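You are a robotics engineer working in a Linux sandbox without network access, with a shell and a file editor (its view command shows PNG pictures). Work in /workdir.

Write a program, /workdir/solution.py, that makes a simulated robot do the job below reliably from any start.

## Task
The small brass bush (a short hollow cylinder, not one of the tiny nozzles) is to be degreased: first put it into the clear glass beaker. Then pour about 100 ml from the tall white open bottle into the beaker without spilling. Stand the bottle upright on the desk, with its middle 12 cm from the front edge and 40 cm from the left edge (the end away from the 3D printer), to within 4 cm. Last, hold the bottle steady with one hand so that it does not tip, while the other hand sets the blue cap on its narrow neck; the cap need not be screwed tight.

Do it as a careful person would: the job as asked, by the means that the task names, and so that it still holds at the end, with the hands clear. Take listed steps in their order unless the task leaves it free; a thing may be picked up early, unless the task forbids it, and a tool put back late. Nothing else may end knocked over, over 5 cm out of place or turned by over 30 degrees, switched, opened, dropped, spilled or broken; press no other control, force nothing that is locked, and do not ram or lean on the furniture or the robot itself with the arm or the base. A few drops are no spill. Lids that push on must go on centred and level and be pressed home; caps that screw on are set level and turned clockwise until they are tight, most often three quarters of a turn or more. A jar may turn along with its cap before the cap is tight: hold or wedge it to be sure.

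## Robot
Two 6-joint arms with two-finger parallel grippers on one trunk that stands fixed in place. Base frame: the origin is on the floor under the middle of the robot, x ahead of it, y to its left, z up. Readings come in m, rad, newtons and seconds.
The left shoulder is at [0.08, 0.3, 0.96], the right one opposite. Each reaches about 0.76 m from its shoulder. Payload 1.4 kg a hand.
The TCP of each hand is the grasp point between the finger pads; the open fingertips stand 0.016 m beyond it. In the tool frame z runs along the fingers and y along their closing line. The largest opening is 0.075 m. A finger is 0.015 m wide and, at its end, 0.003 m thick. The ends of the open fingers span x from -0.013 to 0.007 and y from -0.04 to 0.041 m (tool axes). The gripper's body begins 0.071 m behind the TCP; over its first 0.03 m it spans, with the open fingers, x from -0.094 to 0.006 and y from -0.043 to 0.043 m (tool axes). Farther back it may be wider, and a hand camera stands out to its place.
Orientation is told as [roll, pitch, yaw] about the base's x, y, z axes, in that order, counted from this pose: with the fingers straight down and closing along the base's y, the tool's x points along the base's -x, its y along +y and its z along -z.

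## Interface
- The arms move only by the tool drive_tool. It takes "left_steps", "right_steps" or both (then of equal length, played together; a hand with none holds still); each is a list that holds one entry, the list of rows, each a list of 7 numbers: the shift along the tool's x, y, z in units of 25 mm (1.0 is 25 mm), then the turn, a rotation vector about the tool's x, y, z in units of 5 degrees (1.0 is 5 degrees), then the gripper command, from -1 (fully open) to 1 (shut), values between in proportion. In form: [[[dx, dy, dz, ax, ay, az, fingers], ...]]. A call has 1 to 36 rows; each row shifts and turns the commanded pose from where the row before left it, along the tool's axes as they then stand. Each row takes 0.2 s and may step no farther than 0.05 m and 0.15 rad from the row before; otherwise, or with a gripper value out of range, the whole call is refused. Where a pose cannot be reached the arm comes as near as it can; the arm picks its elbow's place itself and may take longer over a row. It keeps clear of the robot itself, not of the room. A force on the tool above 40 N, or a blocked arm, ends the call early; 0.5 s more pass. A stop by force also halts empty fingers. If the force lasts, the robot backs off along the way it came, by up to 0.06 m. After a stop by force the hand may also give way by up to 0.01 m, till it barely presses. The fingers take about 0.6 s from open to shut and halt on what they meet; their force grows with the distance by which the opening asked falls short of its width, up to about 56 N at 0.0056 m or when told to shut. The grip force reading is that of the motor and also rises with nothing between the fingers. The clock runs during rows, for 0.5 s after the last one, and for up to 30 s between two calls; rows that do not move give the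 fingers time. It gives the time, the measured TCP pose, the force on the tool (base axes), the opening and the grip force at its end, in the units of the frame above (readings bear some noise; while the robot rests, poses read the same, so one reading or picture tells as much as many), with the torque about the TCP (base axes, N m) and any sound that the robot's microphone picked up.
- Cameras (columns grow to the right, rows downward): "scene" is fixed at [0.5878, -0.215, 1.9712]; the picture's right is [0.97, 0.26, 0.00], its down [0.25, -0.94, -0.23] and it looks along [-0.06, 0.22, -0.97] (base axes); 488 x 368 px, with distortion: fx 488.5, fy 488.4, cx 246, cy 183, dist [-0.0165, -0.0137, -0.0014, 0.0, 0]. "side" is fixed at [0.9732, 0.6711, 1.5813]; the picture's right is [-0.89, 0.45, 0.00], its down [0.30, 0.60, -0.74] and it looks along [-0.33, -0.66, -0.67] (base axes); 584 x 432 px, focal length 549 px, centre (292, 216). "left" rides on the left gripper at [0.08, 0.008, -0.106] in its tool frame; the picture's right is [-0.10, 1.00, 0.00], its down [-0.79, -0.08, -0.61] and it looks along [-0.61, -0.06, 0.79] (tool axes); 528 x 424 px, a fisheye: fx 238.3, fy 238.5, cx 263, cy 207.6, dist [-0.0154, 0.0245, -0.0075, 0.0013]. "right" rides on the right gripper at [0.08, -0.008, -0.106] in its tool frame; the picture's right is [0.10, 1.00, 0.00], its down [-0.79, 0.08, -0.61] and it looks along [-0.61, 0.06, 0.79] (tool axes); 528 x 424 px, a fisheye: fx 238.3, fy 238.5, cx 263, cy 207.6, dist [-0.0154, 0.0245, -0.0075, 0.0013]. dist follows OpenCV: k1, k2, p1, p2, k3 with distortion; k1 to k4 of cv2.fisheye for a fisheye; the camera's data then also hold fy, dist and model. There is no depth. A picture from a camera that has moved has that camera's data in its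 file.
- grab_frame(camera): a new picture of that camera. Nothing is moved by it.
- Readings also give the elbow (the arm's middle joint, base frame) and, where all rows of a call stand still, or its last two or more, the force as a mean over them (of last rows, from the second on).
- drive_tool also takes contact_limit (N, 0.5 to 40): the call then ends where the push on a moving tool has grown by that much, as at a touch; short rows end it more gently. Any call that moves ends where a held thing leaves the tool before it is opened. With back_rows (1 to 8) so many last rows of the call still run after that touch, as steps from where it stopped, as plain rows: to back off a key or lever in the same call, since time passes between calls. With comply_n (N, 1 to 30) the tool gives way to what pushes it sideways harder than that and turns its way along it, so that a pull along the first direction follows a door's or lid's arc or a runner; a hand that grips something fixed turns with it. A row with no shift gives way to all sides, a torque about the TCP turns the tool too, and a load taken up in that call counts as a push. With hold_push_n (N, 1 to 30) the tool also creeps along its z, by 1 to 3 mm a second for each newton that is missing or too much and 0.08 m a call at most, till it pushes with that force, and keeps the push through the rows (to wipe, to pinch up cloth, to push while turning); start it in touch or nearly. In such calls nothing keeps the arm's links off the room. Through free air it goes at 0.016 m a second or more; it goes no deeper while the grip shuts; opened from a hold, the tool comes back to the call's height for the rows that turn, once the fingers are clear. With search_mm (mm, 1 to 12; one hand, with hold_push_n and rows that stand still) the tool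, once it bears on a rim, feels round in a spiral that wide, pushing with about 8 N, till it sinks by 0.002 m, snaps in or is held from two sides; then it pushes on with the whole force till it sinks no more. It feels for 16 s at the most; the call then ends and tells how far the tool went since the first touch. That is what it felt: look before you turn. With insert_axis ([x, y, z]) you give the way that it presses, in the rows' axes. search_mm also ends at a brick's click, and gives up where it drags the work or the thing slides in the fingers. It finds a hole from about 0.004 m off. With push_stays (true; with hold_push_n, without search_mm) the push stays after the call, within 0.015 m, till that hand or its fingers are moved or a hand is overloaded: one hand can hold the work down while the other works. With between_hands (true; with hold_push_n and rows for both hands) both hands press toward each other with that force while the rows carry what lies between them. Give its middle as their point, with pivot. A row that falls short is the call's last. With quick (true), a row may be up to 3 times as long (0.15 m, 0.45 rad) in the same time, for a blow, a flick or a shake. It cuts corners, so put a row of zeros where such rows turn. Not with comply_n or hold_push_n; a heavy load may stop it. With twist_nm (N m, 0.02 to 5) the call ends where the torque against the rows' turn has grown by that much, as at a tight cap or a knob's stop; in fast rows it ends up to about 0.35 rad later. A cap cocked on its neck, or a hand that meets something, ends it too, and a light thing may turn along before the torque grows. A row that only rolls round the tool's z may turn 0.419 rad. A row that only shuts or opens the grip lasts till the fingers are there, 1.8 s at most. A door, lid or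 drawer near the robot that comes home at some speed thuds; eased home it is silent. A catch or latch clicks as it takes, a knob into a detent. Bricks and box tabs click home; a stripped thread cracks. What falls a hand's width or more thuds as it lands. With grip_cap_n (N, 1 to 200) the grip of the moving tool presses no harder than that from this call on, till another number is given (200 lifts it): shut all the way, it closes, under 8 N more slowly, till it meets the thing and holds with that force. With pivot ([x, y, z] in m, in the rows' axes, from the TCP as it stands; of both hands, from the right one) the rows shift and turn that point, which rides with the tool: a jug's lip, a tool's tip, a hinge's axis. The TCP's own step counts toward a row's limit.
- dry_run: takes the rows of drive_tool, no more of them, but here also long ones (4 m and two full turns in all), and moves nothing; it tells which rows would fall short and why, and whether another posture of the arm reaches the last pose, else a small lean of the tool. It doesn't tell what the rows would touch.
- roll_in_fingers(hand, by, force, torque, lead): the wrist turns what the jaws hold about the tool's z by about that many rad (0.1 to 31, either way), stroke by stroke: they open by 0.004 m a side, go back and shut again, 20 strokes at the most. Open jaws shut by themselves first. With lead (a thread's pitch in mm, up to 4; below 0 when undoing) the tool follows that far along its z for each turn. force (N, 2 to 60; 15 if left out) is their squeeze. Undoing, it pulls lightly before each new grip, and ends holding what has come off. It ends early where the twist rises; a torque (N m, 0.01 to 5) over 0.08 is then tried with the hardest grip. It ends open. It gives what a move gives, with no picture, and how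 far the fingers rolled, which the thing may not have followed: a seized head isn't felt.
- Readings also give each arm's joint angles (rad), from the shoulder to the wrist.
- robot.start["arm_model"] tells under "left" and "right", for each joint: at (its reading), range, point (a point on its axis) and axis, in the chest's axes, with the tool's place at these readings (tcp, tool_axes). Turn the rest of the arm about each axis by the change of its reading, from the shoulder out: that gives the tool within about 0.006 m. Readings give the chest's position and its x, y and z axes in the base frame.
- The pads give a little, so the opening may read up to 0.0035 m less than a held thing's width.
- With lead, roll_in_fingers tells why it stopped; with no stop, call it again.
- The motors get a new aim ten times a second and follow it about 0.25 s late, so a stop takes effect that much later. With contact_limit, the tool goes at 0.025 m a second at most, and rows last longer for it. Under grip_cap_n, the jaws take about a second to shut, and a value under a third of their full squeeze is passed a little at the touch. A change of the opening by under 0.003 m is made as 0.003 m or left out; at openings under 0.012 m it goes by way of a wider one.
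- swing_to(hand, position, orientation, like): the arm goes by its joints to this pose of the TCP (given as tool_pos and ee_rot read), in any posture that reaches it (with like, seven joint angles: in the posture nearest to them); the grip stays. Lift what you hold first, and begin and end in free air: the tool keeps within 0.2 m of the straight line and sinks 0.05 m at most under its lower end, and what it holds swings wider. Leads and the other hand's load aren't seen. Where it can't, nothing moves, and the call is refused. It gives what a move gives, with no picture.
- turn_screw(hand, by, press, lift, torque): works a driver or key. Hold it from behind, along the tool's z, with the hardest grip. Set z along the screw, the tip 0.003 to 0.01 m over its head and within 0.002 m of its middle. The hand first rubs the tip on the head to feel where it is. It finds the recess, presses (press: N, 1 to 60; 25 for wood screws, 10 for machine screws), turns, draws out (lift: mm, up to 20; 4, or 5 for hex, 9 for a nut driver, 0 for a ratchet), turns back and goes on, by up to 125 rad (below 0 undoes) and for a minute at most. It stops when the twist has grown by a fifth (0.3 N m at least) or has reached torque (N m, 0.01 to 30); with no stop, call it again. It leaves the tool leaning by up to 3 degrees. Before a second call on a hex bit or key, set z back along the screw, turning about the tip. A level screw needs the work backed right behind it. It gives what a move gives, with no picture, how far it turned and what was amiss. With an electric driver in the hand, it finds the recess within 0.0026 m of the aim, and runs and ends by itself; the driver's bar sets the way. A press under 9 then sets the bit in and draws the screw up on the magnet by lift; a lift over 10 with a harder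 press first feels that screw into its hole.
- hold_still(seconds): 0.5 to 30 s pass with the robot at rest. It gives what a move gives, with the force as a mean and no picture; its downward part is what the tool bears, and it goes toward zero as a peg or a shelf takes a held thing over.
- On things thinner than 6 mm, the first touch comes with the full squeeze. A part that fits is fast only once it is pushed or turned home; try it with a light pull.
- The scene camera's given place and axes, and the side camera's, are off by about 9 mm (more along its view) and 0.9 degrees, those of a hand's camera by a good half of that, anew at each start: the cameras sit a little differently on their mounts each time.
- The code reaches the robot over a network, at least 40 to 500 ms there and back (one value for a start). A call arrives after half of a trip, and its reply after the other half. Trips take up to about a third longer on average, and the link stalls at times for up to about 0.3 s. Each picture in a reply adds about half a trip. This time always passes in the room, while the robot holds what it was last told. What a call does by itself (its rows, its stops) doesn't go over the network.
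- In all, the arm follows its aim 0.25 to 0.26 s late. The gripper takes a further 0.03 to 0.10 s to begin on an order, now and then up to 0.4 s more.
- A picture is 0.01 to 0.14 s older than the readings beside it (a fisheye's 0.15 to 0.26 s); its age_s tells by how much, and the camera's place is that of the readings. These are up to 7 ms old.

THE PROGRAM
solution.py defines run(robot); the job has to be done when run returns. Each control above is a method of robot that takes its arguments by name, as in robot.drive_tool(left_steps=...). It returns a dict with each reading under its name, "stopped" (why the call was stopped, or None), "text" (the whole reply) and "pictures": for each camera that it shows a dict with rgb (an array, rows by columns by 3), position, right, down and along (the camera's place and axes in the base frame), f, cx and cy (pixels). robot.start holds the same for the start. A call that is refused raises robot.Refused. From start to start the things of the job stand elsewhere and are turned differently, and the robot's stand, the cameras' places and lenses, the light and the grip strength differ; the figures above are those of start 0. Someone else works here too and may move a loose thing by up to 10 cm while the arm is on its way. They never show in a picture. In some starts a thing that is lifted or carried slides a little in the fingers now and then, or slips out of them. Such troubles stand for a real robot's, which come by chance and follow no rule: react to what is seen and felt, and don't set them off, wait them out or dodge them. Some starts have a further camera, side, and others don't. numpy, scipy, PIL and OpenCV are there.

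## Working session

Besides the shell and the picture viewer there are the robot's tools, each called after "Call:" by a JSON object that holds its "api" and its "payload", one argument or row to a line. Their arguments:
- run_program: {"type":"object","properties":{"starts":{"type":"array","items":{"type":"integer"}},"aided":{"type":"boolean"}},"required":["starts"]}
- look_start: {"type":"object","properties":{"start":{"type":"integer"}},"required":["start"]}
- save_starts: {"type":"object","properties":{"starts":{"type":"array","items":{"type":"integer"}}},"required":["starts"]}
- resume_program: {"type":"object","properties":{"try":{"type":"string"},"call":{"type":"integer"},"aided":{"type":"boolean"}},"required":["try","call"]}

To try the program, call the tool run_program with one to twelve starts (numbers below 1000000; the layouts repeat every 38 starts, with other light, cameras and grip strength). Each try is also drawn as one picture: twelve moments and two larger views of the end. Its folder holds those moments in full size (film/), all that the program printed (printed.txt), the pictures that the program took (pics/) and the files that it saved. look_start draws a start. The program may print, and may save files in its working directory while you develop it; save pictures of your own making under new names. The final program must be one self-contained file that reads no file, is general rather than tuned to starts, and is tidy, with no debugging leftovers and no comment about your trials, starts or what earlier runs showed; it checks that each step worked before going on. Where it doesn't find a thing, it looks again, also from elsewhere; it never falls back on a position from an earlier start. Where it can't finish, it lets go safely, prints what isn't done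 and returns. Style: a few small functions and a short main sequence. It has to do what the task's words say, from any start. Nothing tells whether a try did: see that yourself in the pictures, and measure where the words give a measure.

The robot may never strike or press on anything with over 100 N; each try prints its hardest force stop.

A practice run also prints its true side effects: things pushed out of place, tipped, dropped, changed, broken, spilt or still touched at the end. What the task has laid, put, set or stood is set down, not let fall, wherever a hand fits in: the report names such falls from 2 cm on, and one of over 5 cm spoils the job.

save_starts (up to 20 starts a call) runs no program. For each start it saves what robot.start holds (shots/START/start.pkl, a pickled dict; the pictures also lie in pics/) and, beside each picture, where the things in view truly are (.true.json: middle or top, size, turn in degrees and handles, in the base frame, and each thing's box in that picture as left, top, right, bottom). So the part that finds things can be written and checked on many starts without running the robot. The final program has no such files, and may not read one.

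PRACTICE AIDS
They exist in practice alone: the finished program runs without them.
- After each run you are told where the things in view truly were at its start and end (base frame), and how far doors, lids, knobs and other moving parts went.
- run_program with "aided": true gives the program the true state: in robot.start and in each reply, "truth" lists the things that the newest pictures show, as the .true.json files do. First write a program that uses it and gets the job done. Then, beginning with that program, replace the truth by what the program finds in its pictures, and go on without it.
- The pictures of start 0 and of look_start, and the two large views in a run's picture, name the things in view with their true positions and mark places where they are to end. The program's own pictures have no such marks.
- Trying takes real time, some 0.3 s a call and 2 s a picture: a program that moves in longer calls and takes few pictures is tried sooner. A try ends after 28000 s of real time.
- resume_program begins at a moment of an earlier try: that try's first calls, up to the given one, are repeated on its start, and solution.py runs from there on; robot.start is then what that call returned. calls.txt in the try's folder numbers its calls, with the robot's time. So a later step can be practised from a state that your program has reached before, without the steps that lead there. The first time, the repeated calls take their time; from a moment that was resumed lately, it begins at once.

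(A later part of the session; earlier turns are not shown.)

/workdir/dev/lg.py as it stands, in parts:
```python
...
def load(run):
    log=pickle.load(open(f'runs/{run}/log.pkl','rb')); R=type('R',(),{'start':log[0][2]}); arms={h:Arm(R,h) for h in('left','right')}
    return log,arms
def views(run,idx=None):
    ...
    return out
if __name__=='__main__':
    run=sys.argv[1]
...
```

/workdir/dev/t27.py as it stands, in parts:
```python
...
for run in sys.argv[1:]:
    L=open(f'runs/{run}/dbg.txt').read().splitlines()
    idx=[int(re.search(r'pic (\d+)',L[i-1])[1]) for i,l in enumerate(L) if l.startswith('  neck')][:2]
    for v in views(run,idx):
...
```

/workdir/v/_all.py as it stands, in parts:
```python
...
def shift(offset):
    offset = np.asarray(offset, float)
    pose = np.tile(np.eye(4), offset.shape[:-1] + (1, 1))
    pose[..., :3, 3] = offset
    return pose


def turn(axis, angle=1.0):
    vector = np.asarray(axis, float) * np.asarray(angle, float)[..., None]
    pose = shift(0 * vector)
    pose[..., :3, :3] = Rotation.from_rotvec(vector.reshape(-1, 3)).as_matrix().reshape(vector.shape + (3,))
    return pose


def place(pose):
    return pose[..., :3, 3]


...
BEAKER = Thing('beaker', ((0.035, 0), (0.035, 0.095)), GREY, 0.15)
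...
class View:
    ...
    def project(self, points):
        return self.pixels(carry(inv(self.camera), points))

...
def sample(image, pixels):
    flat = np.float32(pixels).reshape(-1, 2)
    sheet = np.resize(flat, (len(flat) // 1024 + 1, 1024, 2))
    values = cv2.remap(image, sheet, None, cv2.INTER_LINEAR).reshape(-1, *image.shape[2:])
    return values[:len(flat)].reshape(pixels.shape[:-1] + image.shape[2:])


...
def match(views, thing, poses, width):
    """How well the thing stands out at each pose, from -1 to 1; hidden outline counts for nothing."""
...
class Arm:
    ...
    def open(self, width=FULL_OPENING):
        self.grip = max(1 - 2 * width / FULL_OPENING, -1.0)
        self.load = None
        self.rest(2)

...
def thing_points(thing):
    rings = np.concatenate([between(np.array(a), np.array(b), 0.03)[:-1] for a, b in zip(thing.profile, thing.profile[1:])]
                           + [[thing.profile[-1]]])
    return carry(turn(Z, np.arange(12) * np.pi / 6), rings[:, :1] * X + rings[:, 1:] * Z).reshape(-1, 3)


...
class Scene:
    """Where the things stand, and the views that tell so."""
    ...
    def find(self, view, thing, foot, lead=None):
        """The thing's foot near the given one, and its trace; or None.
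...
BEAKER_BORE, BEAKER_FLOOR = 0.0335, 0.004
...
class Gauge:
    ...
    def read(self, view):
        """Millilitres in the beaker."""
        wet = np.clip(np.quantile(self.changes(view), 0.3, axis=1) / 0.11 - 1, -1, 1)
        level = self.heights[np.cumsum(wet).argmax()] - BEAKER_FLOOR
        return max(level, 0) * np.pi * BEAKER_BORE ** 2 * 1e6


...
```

View /workdir/v/a.png

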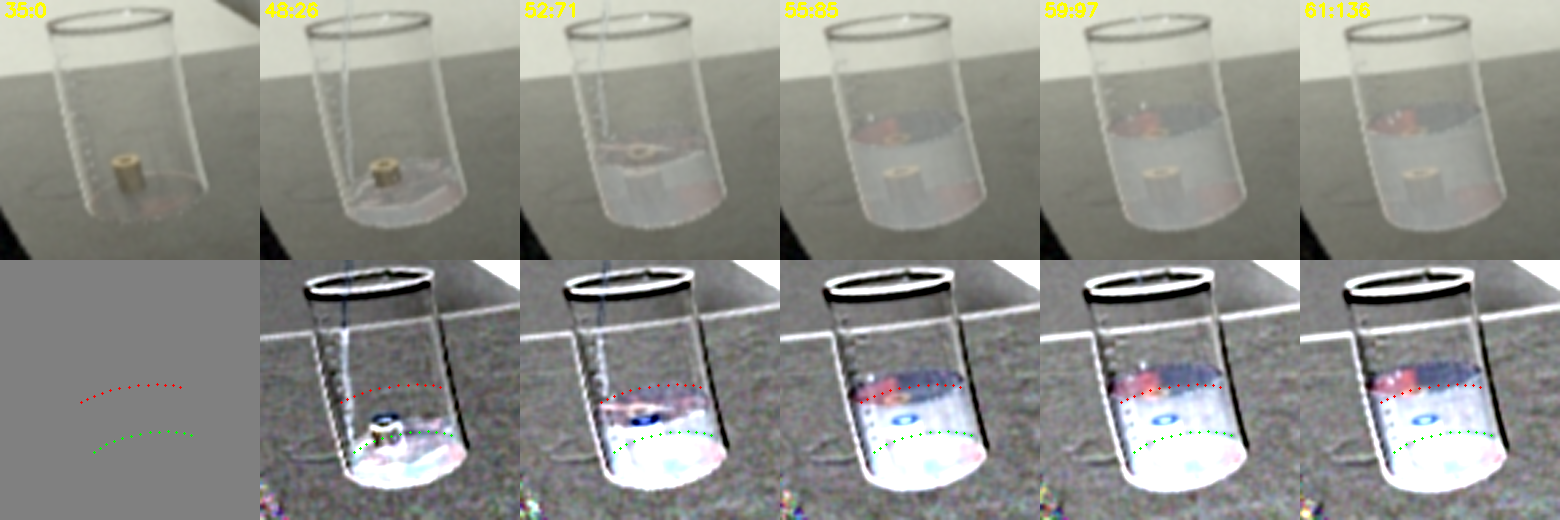

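```bash
cd /workdir; python3 dev/lg.py 021_start119 calls 199 216 | grep " l " | cut -c1-130; cat > dev/pours.py <<'E'
from lg import *
import re,glob,os
def pour_views(run):
    L=open(f'runs/{run}/dbg.txt').read().split('\n'); idx=[]; ang=[]; cur=None; ref=None
    for l in L:
        m=re.match(r'  pic (\d+)',l)
        if m: cur=int(m[1])
        if l.startswith('  beaker '): ref=cur
        m=re.match(r'  pour ([\d.]+) true ([\d.]+)',l)
        if m: idx.append(cur); ang.append(float(m[2]))
        if l.startswith('  poured') and cur not in idx: idx.append(cur); ang.append(0)
    if not idx: return None,None
    V=views(run,[ref or idx[0]-1]+idx); V[0].ang=55
    for v,a in zip(V[1:],ang): v.ang=a
    f=Scene([V[0].arm,V[0].other]).find(V[0],BEAKER,V[0].state['spots']['beaker'])
    return V,f[0] if f else V[0].state['spots']['beaker']
def all_pours():
    P=pickle.load(open('v/pours.pkl','rb')) if os.path.exists('v/pours.pkl') else {}
    return P
if __name__=='__main__':
    for d in sorted(glob.glob('runs/01[678]*')+glob.glob('runs/021*')):
        run=d[5:]; V,foot=pour_views(run)
        if V is None: continue
        c=V[0].project(foot[None]+Z*.05)[0]; g=lambda v:cv2.getRectSubPix(v.logs.mean(-1),(128,128),[float(c[0]),float(c[1])])
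        w=cv2.createHanningWindow((128,128),cv2.CV_32F)
        s=np.array([cv2.phaseCorrelate(g(V[0]),g(v),w)[0] for v in V[1:]]); r=np.array([v.project(foot[None]+Z*.05)[0]-c for v in V[1:]])
        print(run,'elbow %.0f'%np.degrees(V[0].joints[2]),'seen shift',abs(s).max(0).round(1),'read shift',abs(r).max(0).round(1),'eye',((place(V[0].camera)-foot)*100).round())
E
python3 dev/pours.py
```

```text
199 l t364.5 n19 d [-138.6 -387.4 215.4] p [319.6 -74.0 887.2] q [-57  15 126 -15  -8  -6] f [1 0 2] w74.9 
200 l t365.5 n1 d [ -1.5   3.4   4.1] p [321.8 -73.0 880.7] q [-57  16 126 -16  -8  -6] f [-2  3  2] w74.9 
201 l t366.5 n1 d [-13.2  -1.0  -7.3] p [323.0 -74.1 887.0] q [-57  16 126 -15  -9  -6] f [ 1  1 -4] w74.9 
202 l t367.5 n1 d [  0.0   0.0   0.0] p [323.0 -74.2 887.0] q [-57  16 126 -15  -9  -6] f [ 0  1 -3] w74.9 
216 l t393.1 n1 d [  0.0   0.0   0.0] p [322.8 -74.4 890.3] q [-57  15 126 -15  -9  -6] f [ 0 -1 -2] w74.9 
016_start1 elbow 117 seen shift [  0.3   1.1] read shift [  0.1   0.7] eye [-30.0   8.0  21.0]
016_start11 elbow 63 seen shift [  0.2   0.1] read shift [  0.3   0.2] eye [  7.0 -30.0  17.0]
016_start14 elbow 118 seen shift [  0.3   0.7] read shift [  0.1   0.2] eye [-29.0   7.0  21.0]
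016_start26 elbow 84 seen shift [  0.4   0.2] read shift [  0.2   0.2] eye [ 15.0  27.0  18.0]
016_start3 elbow 124 seen shift [  0.2   0.5] read shift [  0.1   0.4] eye [-36.0  -0.0  20.0]
016_start6 elbow 91 seen shift [  1.3   0.9] read shift [  0.6   0.5] eye [-36.0  -0.0  21.0]
016_start9 elbow 123 seen shift [  0.2   0.6] read shift [  0.5   0.6] eye [-30.0   7.0  21.0]
017_start38 elbow 127 seen shift [  0.1   0.2] read shift [  0.0   0.1] eye [-30.0  -0.0  20.0]
017_start48 elbow 118 seen shift [  0.3   0.7] read shift [  0.2   0.2] eye [-36.0  -0.0  21.0]
017_start51 elbow 82 seen shift [  0.9   0.6] read shift [  0.7   0.1] eye [  7.0  25.0  22.0]
017_start63 elbow 93 seen shift [  0.9   0.9] read shift [  0.4   0.2] eye [-35.0 -10.0  21.0]
018_start40 elbow 62 seen shift [  0.4   0.2] read shift [  0.4   0.1] eye [ 13.0  22.0  18.0]
018_start45 elbow 119 seen shift [  0.1   1.0] read shift [  0.2   1.1] eye [-27.0  14.0  21.0]
018_start48 elbow 99 seen shift [  0.8   0.7] read shift [  0.6   0.4] eye [-35.0 -10.0  21.0]
018_start63 elbow 93 seen shift [  0.8   1.4] read shift [  0.4   0.1] eye [-35.0  -9.0  20.0]
018_start68 elbow 60 seen shift [  0.9   0.7] read shift [  0.4   0.4] eye [-26.0 -14.0  21.0]
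018_start92 elbow 82 seen shift [  0.3   0.2] read shift [  0.2   0.1] eye [-31.0 -18.0  21.0]
021_start118 elbow 123 seen shift [  0.2   0.7] read shift [  0.3   0.8] eye [-30.0  -0.0  21.0]
021_start119 elbow 125 seen shift [  0.9   2.9] read shift [  0.3   2.4] eye [-35.0  -0.0  14.0]
021_start122 elbow 66 seen shift [  0.5   0.4] read shift [  0.5   0.2] eye [  9.0  29.0  22.0]
021_start126 elbow 100 seen shift [  0.3   0.7] read shift [  0.1   0.1] eye [-36.0  -1.0  21.0]
021_start131 elbow 80 seen shift [  0.7   0.4] read shift [  0.4   0.1] eye [-35.0  -9.0  20.0]
021_start132 elbow 105 seen shift [  0.3   0.8] read shift [  0.1   0.6] eye [-36.0   1.0  21.0]
021_start133 elbow 120 seen shift [  0.5   0.7] read shift [  0.2   0.7] eye [-29.0   7.0  21.0]
021_start134 elbow 125 seen shift [  0.5   1.0] read shift [  0.6   1.3] eye [-29.0   8.0  21.0]
021_start135 elbow 114 seen shift [  0.2   1.1] read shift [  0.0   0.9] eye [-29.0   8.0  20.0]
021_start137 elbow 77 seen shift [  0.9   0.4] read shift [  0.7   0.3] eye [-26.0 -15.0  21.0]
```

```bash
cd /workdir; cat > dev/t29.py <<'E'
from pours import *
P=all_pours()
H=np.arange(-0.012,0.075,0.00025)
for d in sorted(glob.glob('runs/01[678]*')+glob.glob('runs/02[1-9]*')+glob.glob('runs/0[3-9]*')):
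    run=d[5:]
    if run in P or not os.path.exists(d+'/dbg.txt'): continue
    V,foot=pour_views(run)
    if V is None: continue
    for v in V: v.rgb=np.uint8(v.rgb.clip(0,255)); v.state=v.last=v.other=v.lines=v.free=None
    P[run]=dict(foot=foot,eye=place(V[0].camera),ang=[v.ang for v in V[1:]])
    far=np.arctan2(*(foot-place(V[0].camera))[1::-1])+radians(np.linspace(-60,60,49))
    ring=place(turn(Z,np.array([far,far+np.pi]))@shift(BEAKER_BORE*X))
    pts=foot+ring[:,None]+H[:,None,None]*Z
    sur=foot+thing_points(BEAKER)*np.linspace(1.5,3,8)[:,None,None]*[1,1,.2]
    S=[(sample(L,v.project(pts)),sample(L,v.project(sur))) for v in V for L in [cv2.GaussianBlur(v.logs,(0,0),.6)]]
    P[run]['D']=np.float16([a-S[0][0]-np.median(b-S[0][1],axis=(0,1)) for a,b in S[1:]])
pickle.dump(P,open('v/pours.pkl','wb'))
E
python3 dev/t29.py; cat > dev/t30.py <<'E'
import pickle,numpy as np,sys
from numpy.linalg import norm
P=pickle.load(open('v/pours.pkl','rb')); H=np.arange(-0.012,0.075,0.00025); ML=(H-.004)*3526
def old(D):
    wet=np.clip(np.quantile(norm(D[0],axis=-1),.3,axis=1)/.11-1,-1,1); return max(ML[np.cumsum(wet).argmax()],0)
def new(D,k=8):
    lo,hi=D[:,:-2*k],D[:,2*k:]
    far=norm(lo[0],axis=-1)-norm(hi[0],axis=-1)
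    near=np.minimum(norm(lo[1]-hi[1],axis=-1),norm(lo[1],axis=-1))
    e=far.clip(-.2,.2).mean(-1)+near.clip(0,.2).mean(-1)
    return max(ML[k:-k][e.argmax()],0),e.max()
if __name__=='__main__':
  for run,p in P.items():
    D=np.float32(p['D']); print(run[:3]+run[9:].rjust(4),' '.join('%d/%d(%d)'%(old(d),new(d)[0],100*new(d)[1]) for d,a in zip(D,p['ang']) if a>80 or a==0))
E
python3 dev/t30.py | cut -c1-190
```

```text
016   1 0/0(20) 17/16(26) 34/35(29) 52/52(30) 68/64(33) 82/80(36) 94/93(27) 106/104(34)
016  11 1/10(25) 19/26(20) 43/54(22) 59/63(25) 81/81(26) 93/96(32) 96/98(28)
016  14 0/0(29) 10/1(24) 37/31(28) 53/52(28) 68/65(30) 82/86(30) 88/89(29) 95/99(32) 104/105(34)
016  26 9/8(26) 27/23(31) 41/42(31) 59/59(28) 80/80(31) 94/92(35) 98/89(31)
016   3 0/0(15) 11/12(31) 22/24(31) 40/43(33) 60/60(32) 74/76(32) 89/0(32) 99/101(30) 104/105(33)
016   6 0/49(7) 0/0(13) 0/0(27) 13/13(24) 37/36(28) 58/61(24) 70/0(28) 83/0(27) 94/96(34) 98/99(34)
016   9 0/0(27) 18/13(28) 44/38(32) 59/59(34) 76/73(35) 84/83(35) 92/91(33) 97/96(33) 102/0(35)
017  38 0/0(30) 12/16(22) 37/36(33) 54/55(29) 67/66(34) 78/79(35) 90/93(35) 99/100(37)
017  48 0/0(21) 28/20(30) 34/37(27) 49/48(33) 64/63(31) 78/78(35) 90/91(36) 96/96(35)
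017  51 0/0(20) 18/14(27) 43/44(29) 59/59(28) 74/70(28) 82/76(31) 94/102(25) 98/91(31)
017  63 0/0(11) 10/1(30) 23/21(36) 39/40(36) 58/61(30) 72/71(36) 89/88(35) 96/97(36)
018  40 0/0(6) 0/0(22) 23/26(31) 44/45(27) 59/60(28) 74/74(29) 89/86(35) 91/90(34)
018  45 0/0(11) 6/3(32) 17/15(32) 36/35(33) 58/57(32) 70/70(33) 88/86(35) 98/97(31)
018  48 0/0(13) 0/0(27) 26/26(32) 44/46(29) 66/66(34) 82/83(31) 93/94(37) 102/104(37)
018  63 0/0(15) 16/13(32) 32/30(35) 49/47(32) 66/66(34) 88/89(35) 97/99(37)
018  68 0/7(10) 7/14(23) 37/27(30) 52/46(34) 67/68(32) 84/83(35) 98/96(31) 108/111(34)
018  92 0/0(7) 0/52(8) 0/2(13) 7/7(32) 31/33(33) 52/52(32) 74/72(30) 91/91(34) 99/94(34)
021 118 0/0(20) 11/13(28) 32/35(34) 52/52(36) 74/73(30) 87/87(33) 95/92(25) 108/111(36)
021 119 0/8(12) 18/21(28) 29/31(27) 38/0(24) 60/0(29) 67/96(26) 84/104(22) 88/82(26) 98/0(22) 96/72(24) 97/72(24) 99/149(23) 102/98(24) 107/99(25) 121/102(23) 146/104(24)
021 122 0/7(17) 19/15(25) 34/37(24) 52/55(25) 72/70(23) 87/84(27) 84/82(27) 84/102(24) 96/102(26) 101/102(27)
021 126 0/154(7) 0/0(13) 0/5(24) 18/19(24) 42/42(30) 59/59(33) 68/70(32) 86/86(32) 96/98(32)
021 131 0/0(11) 0/0(26) 12/21(25) 39/46(31) 54/52(30) 68/0(29) 84/89(29) 97/0(32) 110/111(28)
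021 132 0/0(22) 7/27(25) 26/26(33) 44/49(28) 58/59(31) 76/0(30) 89/95(26) 101/0(25) 115/121(29)
021 133 0/0(16) 9/7(30) 29/24(32) 49/44(38) 62/65(36) 76/75(35) 93/89(37) 99/100(38)
021 134 0/0(22) 8/8(30) 29/27(38) 49/46(34) 66/65(34) 81/75(33) 88/86(33) 98/101(38)
021 135 0/0(16) 14/13(31) 29/28(27) 51/50(33) 68/66(36) 75/75(37) 96/97(33) 97/98(36)
021 137 0/116(9) 0/0(27) 19/15(26) 36/30(32) 52/49(30) 70/67(32) 85/88(31) 94/97(32)
```

```bash
cd /workdir && wc -l dev/src/* && cat dev/mk.sh
```

```text
  119 dev/src/10_geom.py
  330 dev/src/20_see.py
  174 dev/src/25_arm.py
  151 dev/src/28_plan.py
  245 dev/src/30_scene.py
  135 dev/src/40_steps.py
  243 dev/src/50_bottle.py
  139 dev/src/60_cap.py
   46 dev/src/70_main.py
 1582 total
#!/bin/sh
cd /workdir; cat dev/src/*.py ${1:+dev/$1.py} dev/rec.py > solution.py; python3 -m py_compile solution.py
```

```bash
cd /workdir && cat dev/src/50_bottle*
```

```text
# ---------------------------------------------------------------- pouring

GOAL = np.array([0.12, -0.40, 0.0])         # from the desk's front left corner
NECK = BOTTLE.profile[-1][0]
POUR_ANGLES = radians([30, 45, 60, 75, 90, 105])
BEAKER_BORE, BEAKER_FLOOR = 0.0335, 0.004
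WANTED_ML = 100
STEEPEST = 108              # degrees of tipping at which the bottle has run empty


def side_grasps(scene, arm, tilt, height, depth):
    """What speaks against each way to a grasp round the bottle's body; and the ways, from its foot."""
    spot, yaw = scene.spots[BOTTLE], radians(np.arange(-90, 91, 10))
    stops = shift([(-0.09, 0, 0.025), (-0.055, 0, 0.003), (depth, 0, 0)])
    ways = shift(height * Z) @ turn(Z, yaw + arm.azimuth(spot))[:, None] @ stops @ pointing(0, radians(tilt))
    space = scene.space(arm, [BOTTLE], [post(*spot[:2], NECK - 0.005, BOTTLE.height, DESK_HEIGHT)])
    return risk(space.margins(shift(spot) @ ways, Hand())) + 0.01 * abs(yaw), ways


def tipped(mouth, spin, angle):
    """The bottle's pose when it is tipped by angle along the x of a pose over the beaker's rim."""
    back = np.interp(angle, radians([0, 45, 75]), (0.075, 0.016, 0.012))
    above = np.interp(angle, radians([0, 45, 60, 80]), (0.09, 0.066, 0.052, 0.034))
    lip = shift(np.stack([-back, 0 * back, above], -1))
    return mouth @ lip @ turn(Y, angle) @ shift([-NECK, 0, -BOTTLE.height]) @ turn(Z, spin)


def plan_pour(scene, arm, hold):
    """What speaks against the best way to pour; its mouth, from the beaker's foot, and its spin."""
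    spot = scene.spots[BEAKER]
    heading, twist, lift, short = grid(radians(np.arange(-120, 121, 10)), radians(np.arange(-90, 91, 10)),
                                       (0, 0.012), (0, 0.011, 0.02))
    offset = np.outer(BEAKER.height + lift, Z) + np.outer(short, unit((arm.base - spot) * [1, 1, 0]))
    mouth, spin = shift(offset) @ turn(Z, heading + arm.azimuth(spot)), twist - np.arctan2(*inv(hold)[1::-1, 2])
    ways = shift(spot) @ tipped(mouth[:, None], spin[:, None], POUR_ANGLES) @ inv(hold)
    stream = post(*spot[:2], 0.012, BEAKER.height + 0.03, DESK_HEIGHT)
    faults = risk(scene.space(arm, [BOTTLE], [stream]).margins(ways, Hand(2 * BOTTLE.radius)))
    usable = faults < np.inf
    faults[usable] += risk(scene.space(arm, [BOTTLE, BEAKER]).margins(ways[usable], Hand(2 * BOTTLE.radius, BOTTLE, hold)))
    off_centre = norm(carry(tipped(mouth, spin, np.pi / 2), np.array([[0, 0, BOTTLE.height]]))[:, 0, :2], axis=-1)
    faults += risk(BEAKER_BORE - 0.007 - off_centre) + 3 * lift + 10 * short + 0.1 * (heading * arm.side > 0)
    best = faults.argmin()
    DBG('  plan_pour', faults[best].round(2), np.degrees([heading[best], twist[best]]).round(), lift[best], short[best])
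    return faults[best], mouth[best], spin[best]


def plan_stand(scene, arm, hand, aim, leeway, skip=()):
    """What speaks against the best way to stand a load near the aim, and that way: above, down, away."""
    spin, x, y = grid(radians(np.arange(0, 360, 10)), *[np.linspace(-leeway, leeway, 3 + int(leeway / 0.03))] * 2)
    down = shift(aim + np.outer(x, X) + np.outer(y, Y)) @ turn(Z, spin) @ inv(hand.hold)
    away = 0.02 * Z - 0.085 * unit(down[:, :3, 2] * [1, 1, 0]) if hand.load is BOTTLE else np.tile(0.05 * Z, (len(down), 1))
    ways = np.stack([shift(0.04 * Z) @ down, down, shift(away) @ down], 1)
    space = scene.space(arm, skip)
    faults = (risk(space.margins(ways[:, :2], Hand(FULL_OPENING, hand.load, hand.hold))) + risk(space.margins(ways[:, 2:], Hand()))
              + 0.06 * np.hypot(x, y) / leeway + 0.01 * abs(arm.joints_for(down)[:, 4]))
    for thing in scene.spots.keys() - skip:
        faults += np.exp(-norm(place(down @ hand.hold) - scene.spots[thing], axis=-1) / 0.05)
    return best_of(faults, ways)


def plan_bottle(scene, pouring=True):
    """The arm, the opening and the way to a grasp of the bottle that also serves for pouring and for standing it."""
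    spot, options = scene.spots[BOTTLE], []
    for rank, arm in enumerate(sorted(scene.free_arms(), key=lambda arm: norm(spot - arm.base))):
        for tilt, height in ((75, 0.085), (65, 0.085), (85, 0.1), (55, 0.085)):
            fault, way = best_of(*side_grasps(scene, arm, tilt, height, 0.004))
            if fault < 1 and not any(option[0] < 0.2 for option in options):
                hand = Hand(FULL_OPENING, BOTTLE, inv(way[-1]))
                fault += plan_stand(scene, arm, hand, scene.corner + GOAL, 0.012, [BOTTLE, CAP])[0] + 0.1 * rank
                options.append((fault + (plan_pour(scene, arm, hand.hold)[0] if pouring else 0), arm, FULL_OPENING, way))
                DBG('  plan_bottle', arm.name, tilt, options[-1][0].round(2))
    return choose(options, 'the bottle cannot be handled where things stand')[1:]


def plan_watch(scene, arm, bottles):
    """What speaks against the best pose from which to see the beaker's inside and the bottle at its poses; and that pose."""
    spot, pourer = scene.spots[BEAKER], scene.partner(arm)
    around, away, height, yaw, tilt = grid(radians(np.arange(0, 360, 15)), (0.17, 0.21, 0.25, 0.3, 0.36), (0.13, 0.17, 0.21),
                                           radians([-45, -30, 30, 45]), radians([10, 25, 40, 55]))
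    eyes = spot + place(turn(Z, around) @ shift(np.outer(away, -X))) + np.outer(height, Z)
    poses = shift(eyes) @ pointing(around + yaw, tilt) @ shift(-place(arm.mount))
    keep = arm.room(poses) > 0.008
    poses, eyes, around, away, height = (a[keep] for a in (poses, eyes, around, away, height))
    view = [view for view in scene.views if view.arm is arm and view.opening > 0.07][-1]
    shown = [sample(view.free, view.pixels(carry(inv(poses @ arm.mount), points))).mean(-1)
             for points in (spot + thing_points(BEAKER) * [1.2, 1.2, 0.7], carry(bottles[3], thing_points(BOTTLE)))]
    pouring = pourer.joints_for(bottles @ inv(pourer.hold))
    hidden = scene.space(arm, other=(pouring, pourer.hand)).sight_gaps(eyes, spot + 0.02 * Z) < 0.026
    space = scene.space(arm, other=(np.r_[np.linspace(pourer.joints, pouring[0], 8), pouring], pourer.hand))
    across = np.cos(around - np.arctan2(*bottles[3, 1::-1, 2]))
    faults = 5 * (1 - shown[0]) + 1 - shown[1] + hidden + away + abs(height / away - 0.7) / 5 + 0.5 * (across - 0.1) ** 2
    best = np.argsort(faults)[:600]
    faults = faults[best] + 3 * risk(space.margins(poses[best, None], Hand()) - 0.005)
    i = best[faults.argmin()]; DBG('  plan_watch', faults.min().round(2), 'around', np.degrees(around[i]).round(), away[i], height[i], 'shown', shown[0][i].round(2), shown[1][i].round(2), hidden[i], across[i].round(2))
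    return best_of(faults, poses[best])


class Gauge:
    """Reads the beaker's filling from how high its far wall has changed, for a camera that stays put."""

    def __init__(self, view, foot):
        self.heights = np.arange(BEAKER_FLOOR - 0.015, 0.075, 0.00025)
        far = np.arctan2(*(foot - place(view.camera))[1::-1]) + radians(np.linspace(-60, 60, 49))
        ring = place(turn(Z, far) @ shift(BEAKER_BORE * X))
        self.wall = view.project(foot + ring + self.heights[:, None, None] * Z)
        self.surround = view.project(foot + thing_points(BEAKER) * np.linspace(1.5, 3, 8)[:, None, None] * [1, 1, 0.2])
        self.empty = view.logs

    def changes(self, view):
        change = cv2.GaussianBlur(view.logs - self.empty, (0, 0), 0.8)
        exposure = np.median(sample(change, self.surround), axis=(0, 1))
        return norm(sample(change, self.wall) - exposure, axis=-1)

    def read(self, view):
        """Millilitres in the beaker."""
        wet = np.clip(np.quantile(self.changes(view), 0.3, axis=1) / 0.11 - 1, -1, 1)
        level = self.heights[np.cumsum(wet).argmax()] - BEAKER_FLOOR
        return max(level, 0) * np.pi * BEAKER_BORE ** 2 * 1e6


def check_hold(arm):
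    """Measures how the load sits in the hand, since it may have slid."""
    view, expected = arm.look(), arm.pose @ arm.hold
    if arm.load is CAP:         # its top mirrors the dark hand
        view = view.without(carry(expected, thing_points(CAP)[1::2]), 4)
    pose, _, share = measure([view], arm.load, expected, 0.003, 0.05, spans=(12, 8, 5, 3, 2))
    DBG('    hold', (1e3 * place(inv(arm.pose) @ pose - arm.hold)).round(1), np.degrees(rotation_vector(inv(arm.pose) @ pose @ inv(arm.hold))).round(1), round(share, 2))
    if share > (0.2 if arm.load is CAP else 0.3):
        arm.hold = inv(arm.pose) @ pose


def fill(arm, watcher, gauge, tool):
    """Tips the bottle little by little until the beaker holds the wanted amount, and tips it back as it was."""
    angle, poured = 55, 0.0
    for _ in range(3):
        rate, then = 0.0, arm.time
        while poured + 0.9 * rate < WANTED_ML - 1 and angle < STEEPEST:
            angle += np.clip((WANTED_ML + 8 - poured - 2 * rate) / 24, 0, 1.5) if poured > 3 else 2.5
            arm.follow(arm.joints_for(tool(angle)), 0.5)
            before, poured = poured, gauge.read(watcher.look(0))
            rate, then = max(poured - before, 0) / (arm.time - then), arm.time
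            if angle > 76: DBG('  pour %.1f true %.1f ml %.1f rate %.1f t %.1f' % (angle, np.degrees(np.arccos((arm.pose @ arm.hold)[2, 2])), poured, rate, then), (1e3 * place(arm.pose @ arm.hold @ shift([0, 0, .155]) - tool(angle) @ arm.hold @ shift([0, 0, .155]))).round(1))
        arm.reach(tool([angle - 6, angle - 12]), 1.0)
        poured = gauge.read(watcher.look(5))
        DBG('  poured', poured)
        if poured > 0.9 * WANTED_ML or angle >= STEEPEST:
            break
        angle -= 2
    arm.reach(tool(np.linspace(angle - 12, 55, 4)), 0.6)
    return poured


def pour(scene):
    arm = pick_up(scene, BOTTLE, plan_bottle, 40)
    watcher = scene.partner(arm)
    watcher.open()
    check_hold(arm)
    _, mouth, spin = choose([plan_pour(scene, arm, arm.hold)], 'the bottle cannot be brought over the beaker')
    bottles = shift(scene.spots[BEAKER]) @ tipped(mouth, spin, POUR_ANGLES)
    lookout = plan_watch(scene, watcher, bottles)
    if lookout[0] > 0.85:
        hold_aside(scene, arm)
        lookout = plan_watch(scene, watcher, bottles)
    scene.travel(watcher, choose([lookout], 'there is no place to watch the beaker from')[1])
    scene.watch(watcher, BEAKER)
    foot = scene.spots[BEAKER]

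    def tool(angle):
        return shift(foot) @ tipped(mouth, spin, radians(angle)) @ inv(arm.hold)

    scene.travel(arm, tool(30), 0.6)
    arm.reach(tool(np.arange(35, 56, 5)), 0.5)
    check_hold(arm)
    arm.settle(tool(55), 0.003, 3)
    view = watcher.look()
    found = scene.find(view, BEAKER, foot, 0.2)
    DBG('  beaker', *scene.last, found and (1e3 * (found[0] - foot)).round(1))
    poured = fill(arm, watcher, Gauge(view, found[0]), tool) if found and norm(found[0] - foot) < 0.012 else None
    arm.reach(tool(np.arange(48, -1, -8)), 0.6)
    arm.reach(shift(0.02 * Z) @ tool(0), 0.6)
    if poured is None:
        del scene.spots[BEAKER]
        raise Setback('the beaker is not under the bottle')
    print(f'Poured about {poured:.0f} ml.')
    if abs(poured - WANTED_ML) > 0.35 * WANTED_ML:
        raise Trouble('the beaker does not hold the wanted amount')


# ---------------------------------------------------------------- setting down

def hold_aside(scene, arm):
    """Takes the upright bottle out of the other arm's way."""
    spin, x, y, z = grid(radians(np.arange(0, 360, 15)), (0.32, 0.38, 0.44, 0.5), (0.2, 0.26, 0.32, 0.38), (0.04, 0.08, 0.12))
    poses = shift(np.c_[x, y * arm.side, z + DESK_HEIGHT]) @ turn(Z, spin) @ inv(arm.hold)
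    faults = (risk(scene.space(arm).margins(poses[:, None], arm.hand) - 0.005) + 0.2 * z - 0.5 * y
              + 0.05 * abs(arm.joints_for(poses)[:, 4]))
    i = faults.argmin(); DBG('  aside', faults[i].round(2), x[i], y[i], z[i], np.degrees(arm.joints_for(poses[i])).round())
    scene.travel(arm, choose([best_of(faults, poses)], 'there is no room for the bottle')[1], 0.6)


def withdraw(scene):
    """Takes the hands out of the way, the higher one first. Shut fingers without a load open."""
    for arm in sorted(scene.arms, key=lambda arm: (arm.load is BOTTLE, -place(arm.pose)[2])):
        if arm.load is None and arm.grip == 1:
            arm.open(arm.opening + 0.03)
        with suppress(Trouble):
            if arm.load is BOTTLE:
                hold_aside(scene, arm)
            else:
                scene.park(arm)


def set_down(scene, arm, aim, leeway):
    """Stands the load on the desk near the aim and lets go of it."""
    thing = arm.load
    _, (above, down, away) = choose([plan_stand(scene, arm, arm.hand, aim, leeway)], f'the {thing.name} cannot be set down')
    scene.travel(arm, above, 0.6)
    upright = shift(on_desk(place(down @ arm.hold))) @ turn(Z, rotation_vector(down @ arm.hold)[2])
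    check_hold(arm)
    down = upright @ inv(arm.hold)
    arm.glide(shift(0.01 * Z) @ down, 0.015)
    arm.settle(shift(0.005 * Z) @ down, 0.002, 3)
    DBG('  above', (1e3 * place(arm.pose - down)).round(1))
    arm.land(shift(0.005 * Z) @ down)
    DBG('  down', (1e3 * place(arm.pose - down)).round(1))
    scene.spots[thing] = on_desk(place(arm.pose @ arm.hold))
    arm.open(arm.opening + 0.02)
    DBG('  opened', (1e3 * place(arm.pose - down)).round(1))
    arm.glide(away, 0.02)


def stand_bottle(scene):
    """Stands the bottle at its goal. The cap is taken up first, as it may lie in the way."""
    pick_up(scene, CAP, plan_cap, 22)
    withdraw(scene)
    arm = pick_up(scene, BOTTLE, lambda scene: plan_bottle(scene, pouring=False), 40)
    corner = find_corner(scene.views)
    DBG('  corner', scene.corner.round(3), corner)
    if corner is not None and norm(corner - scene.corner) < 0.03:
        scene.corner = corner
    set_down(scene, arm, scene.corner + GOAL, 0.012)
```

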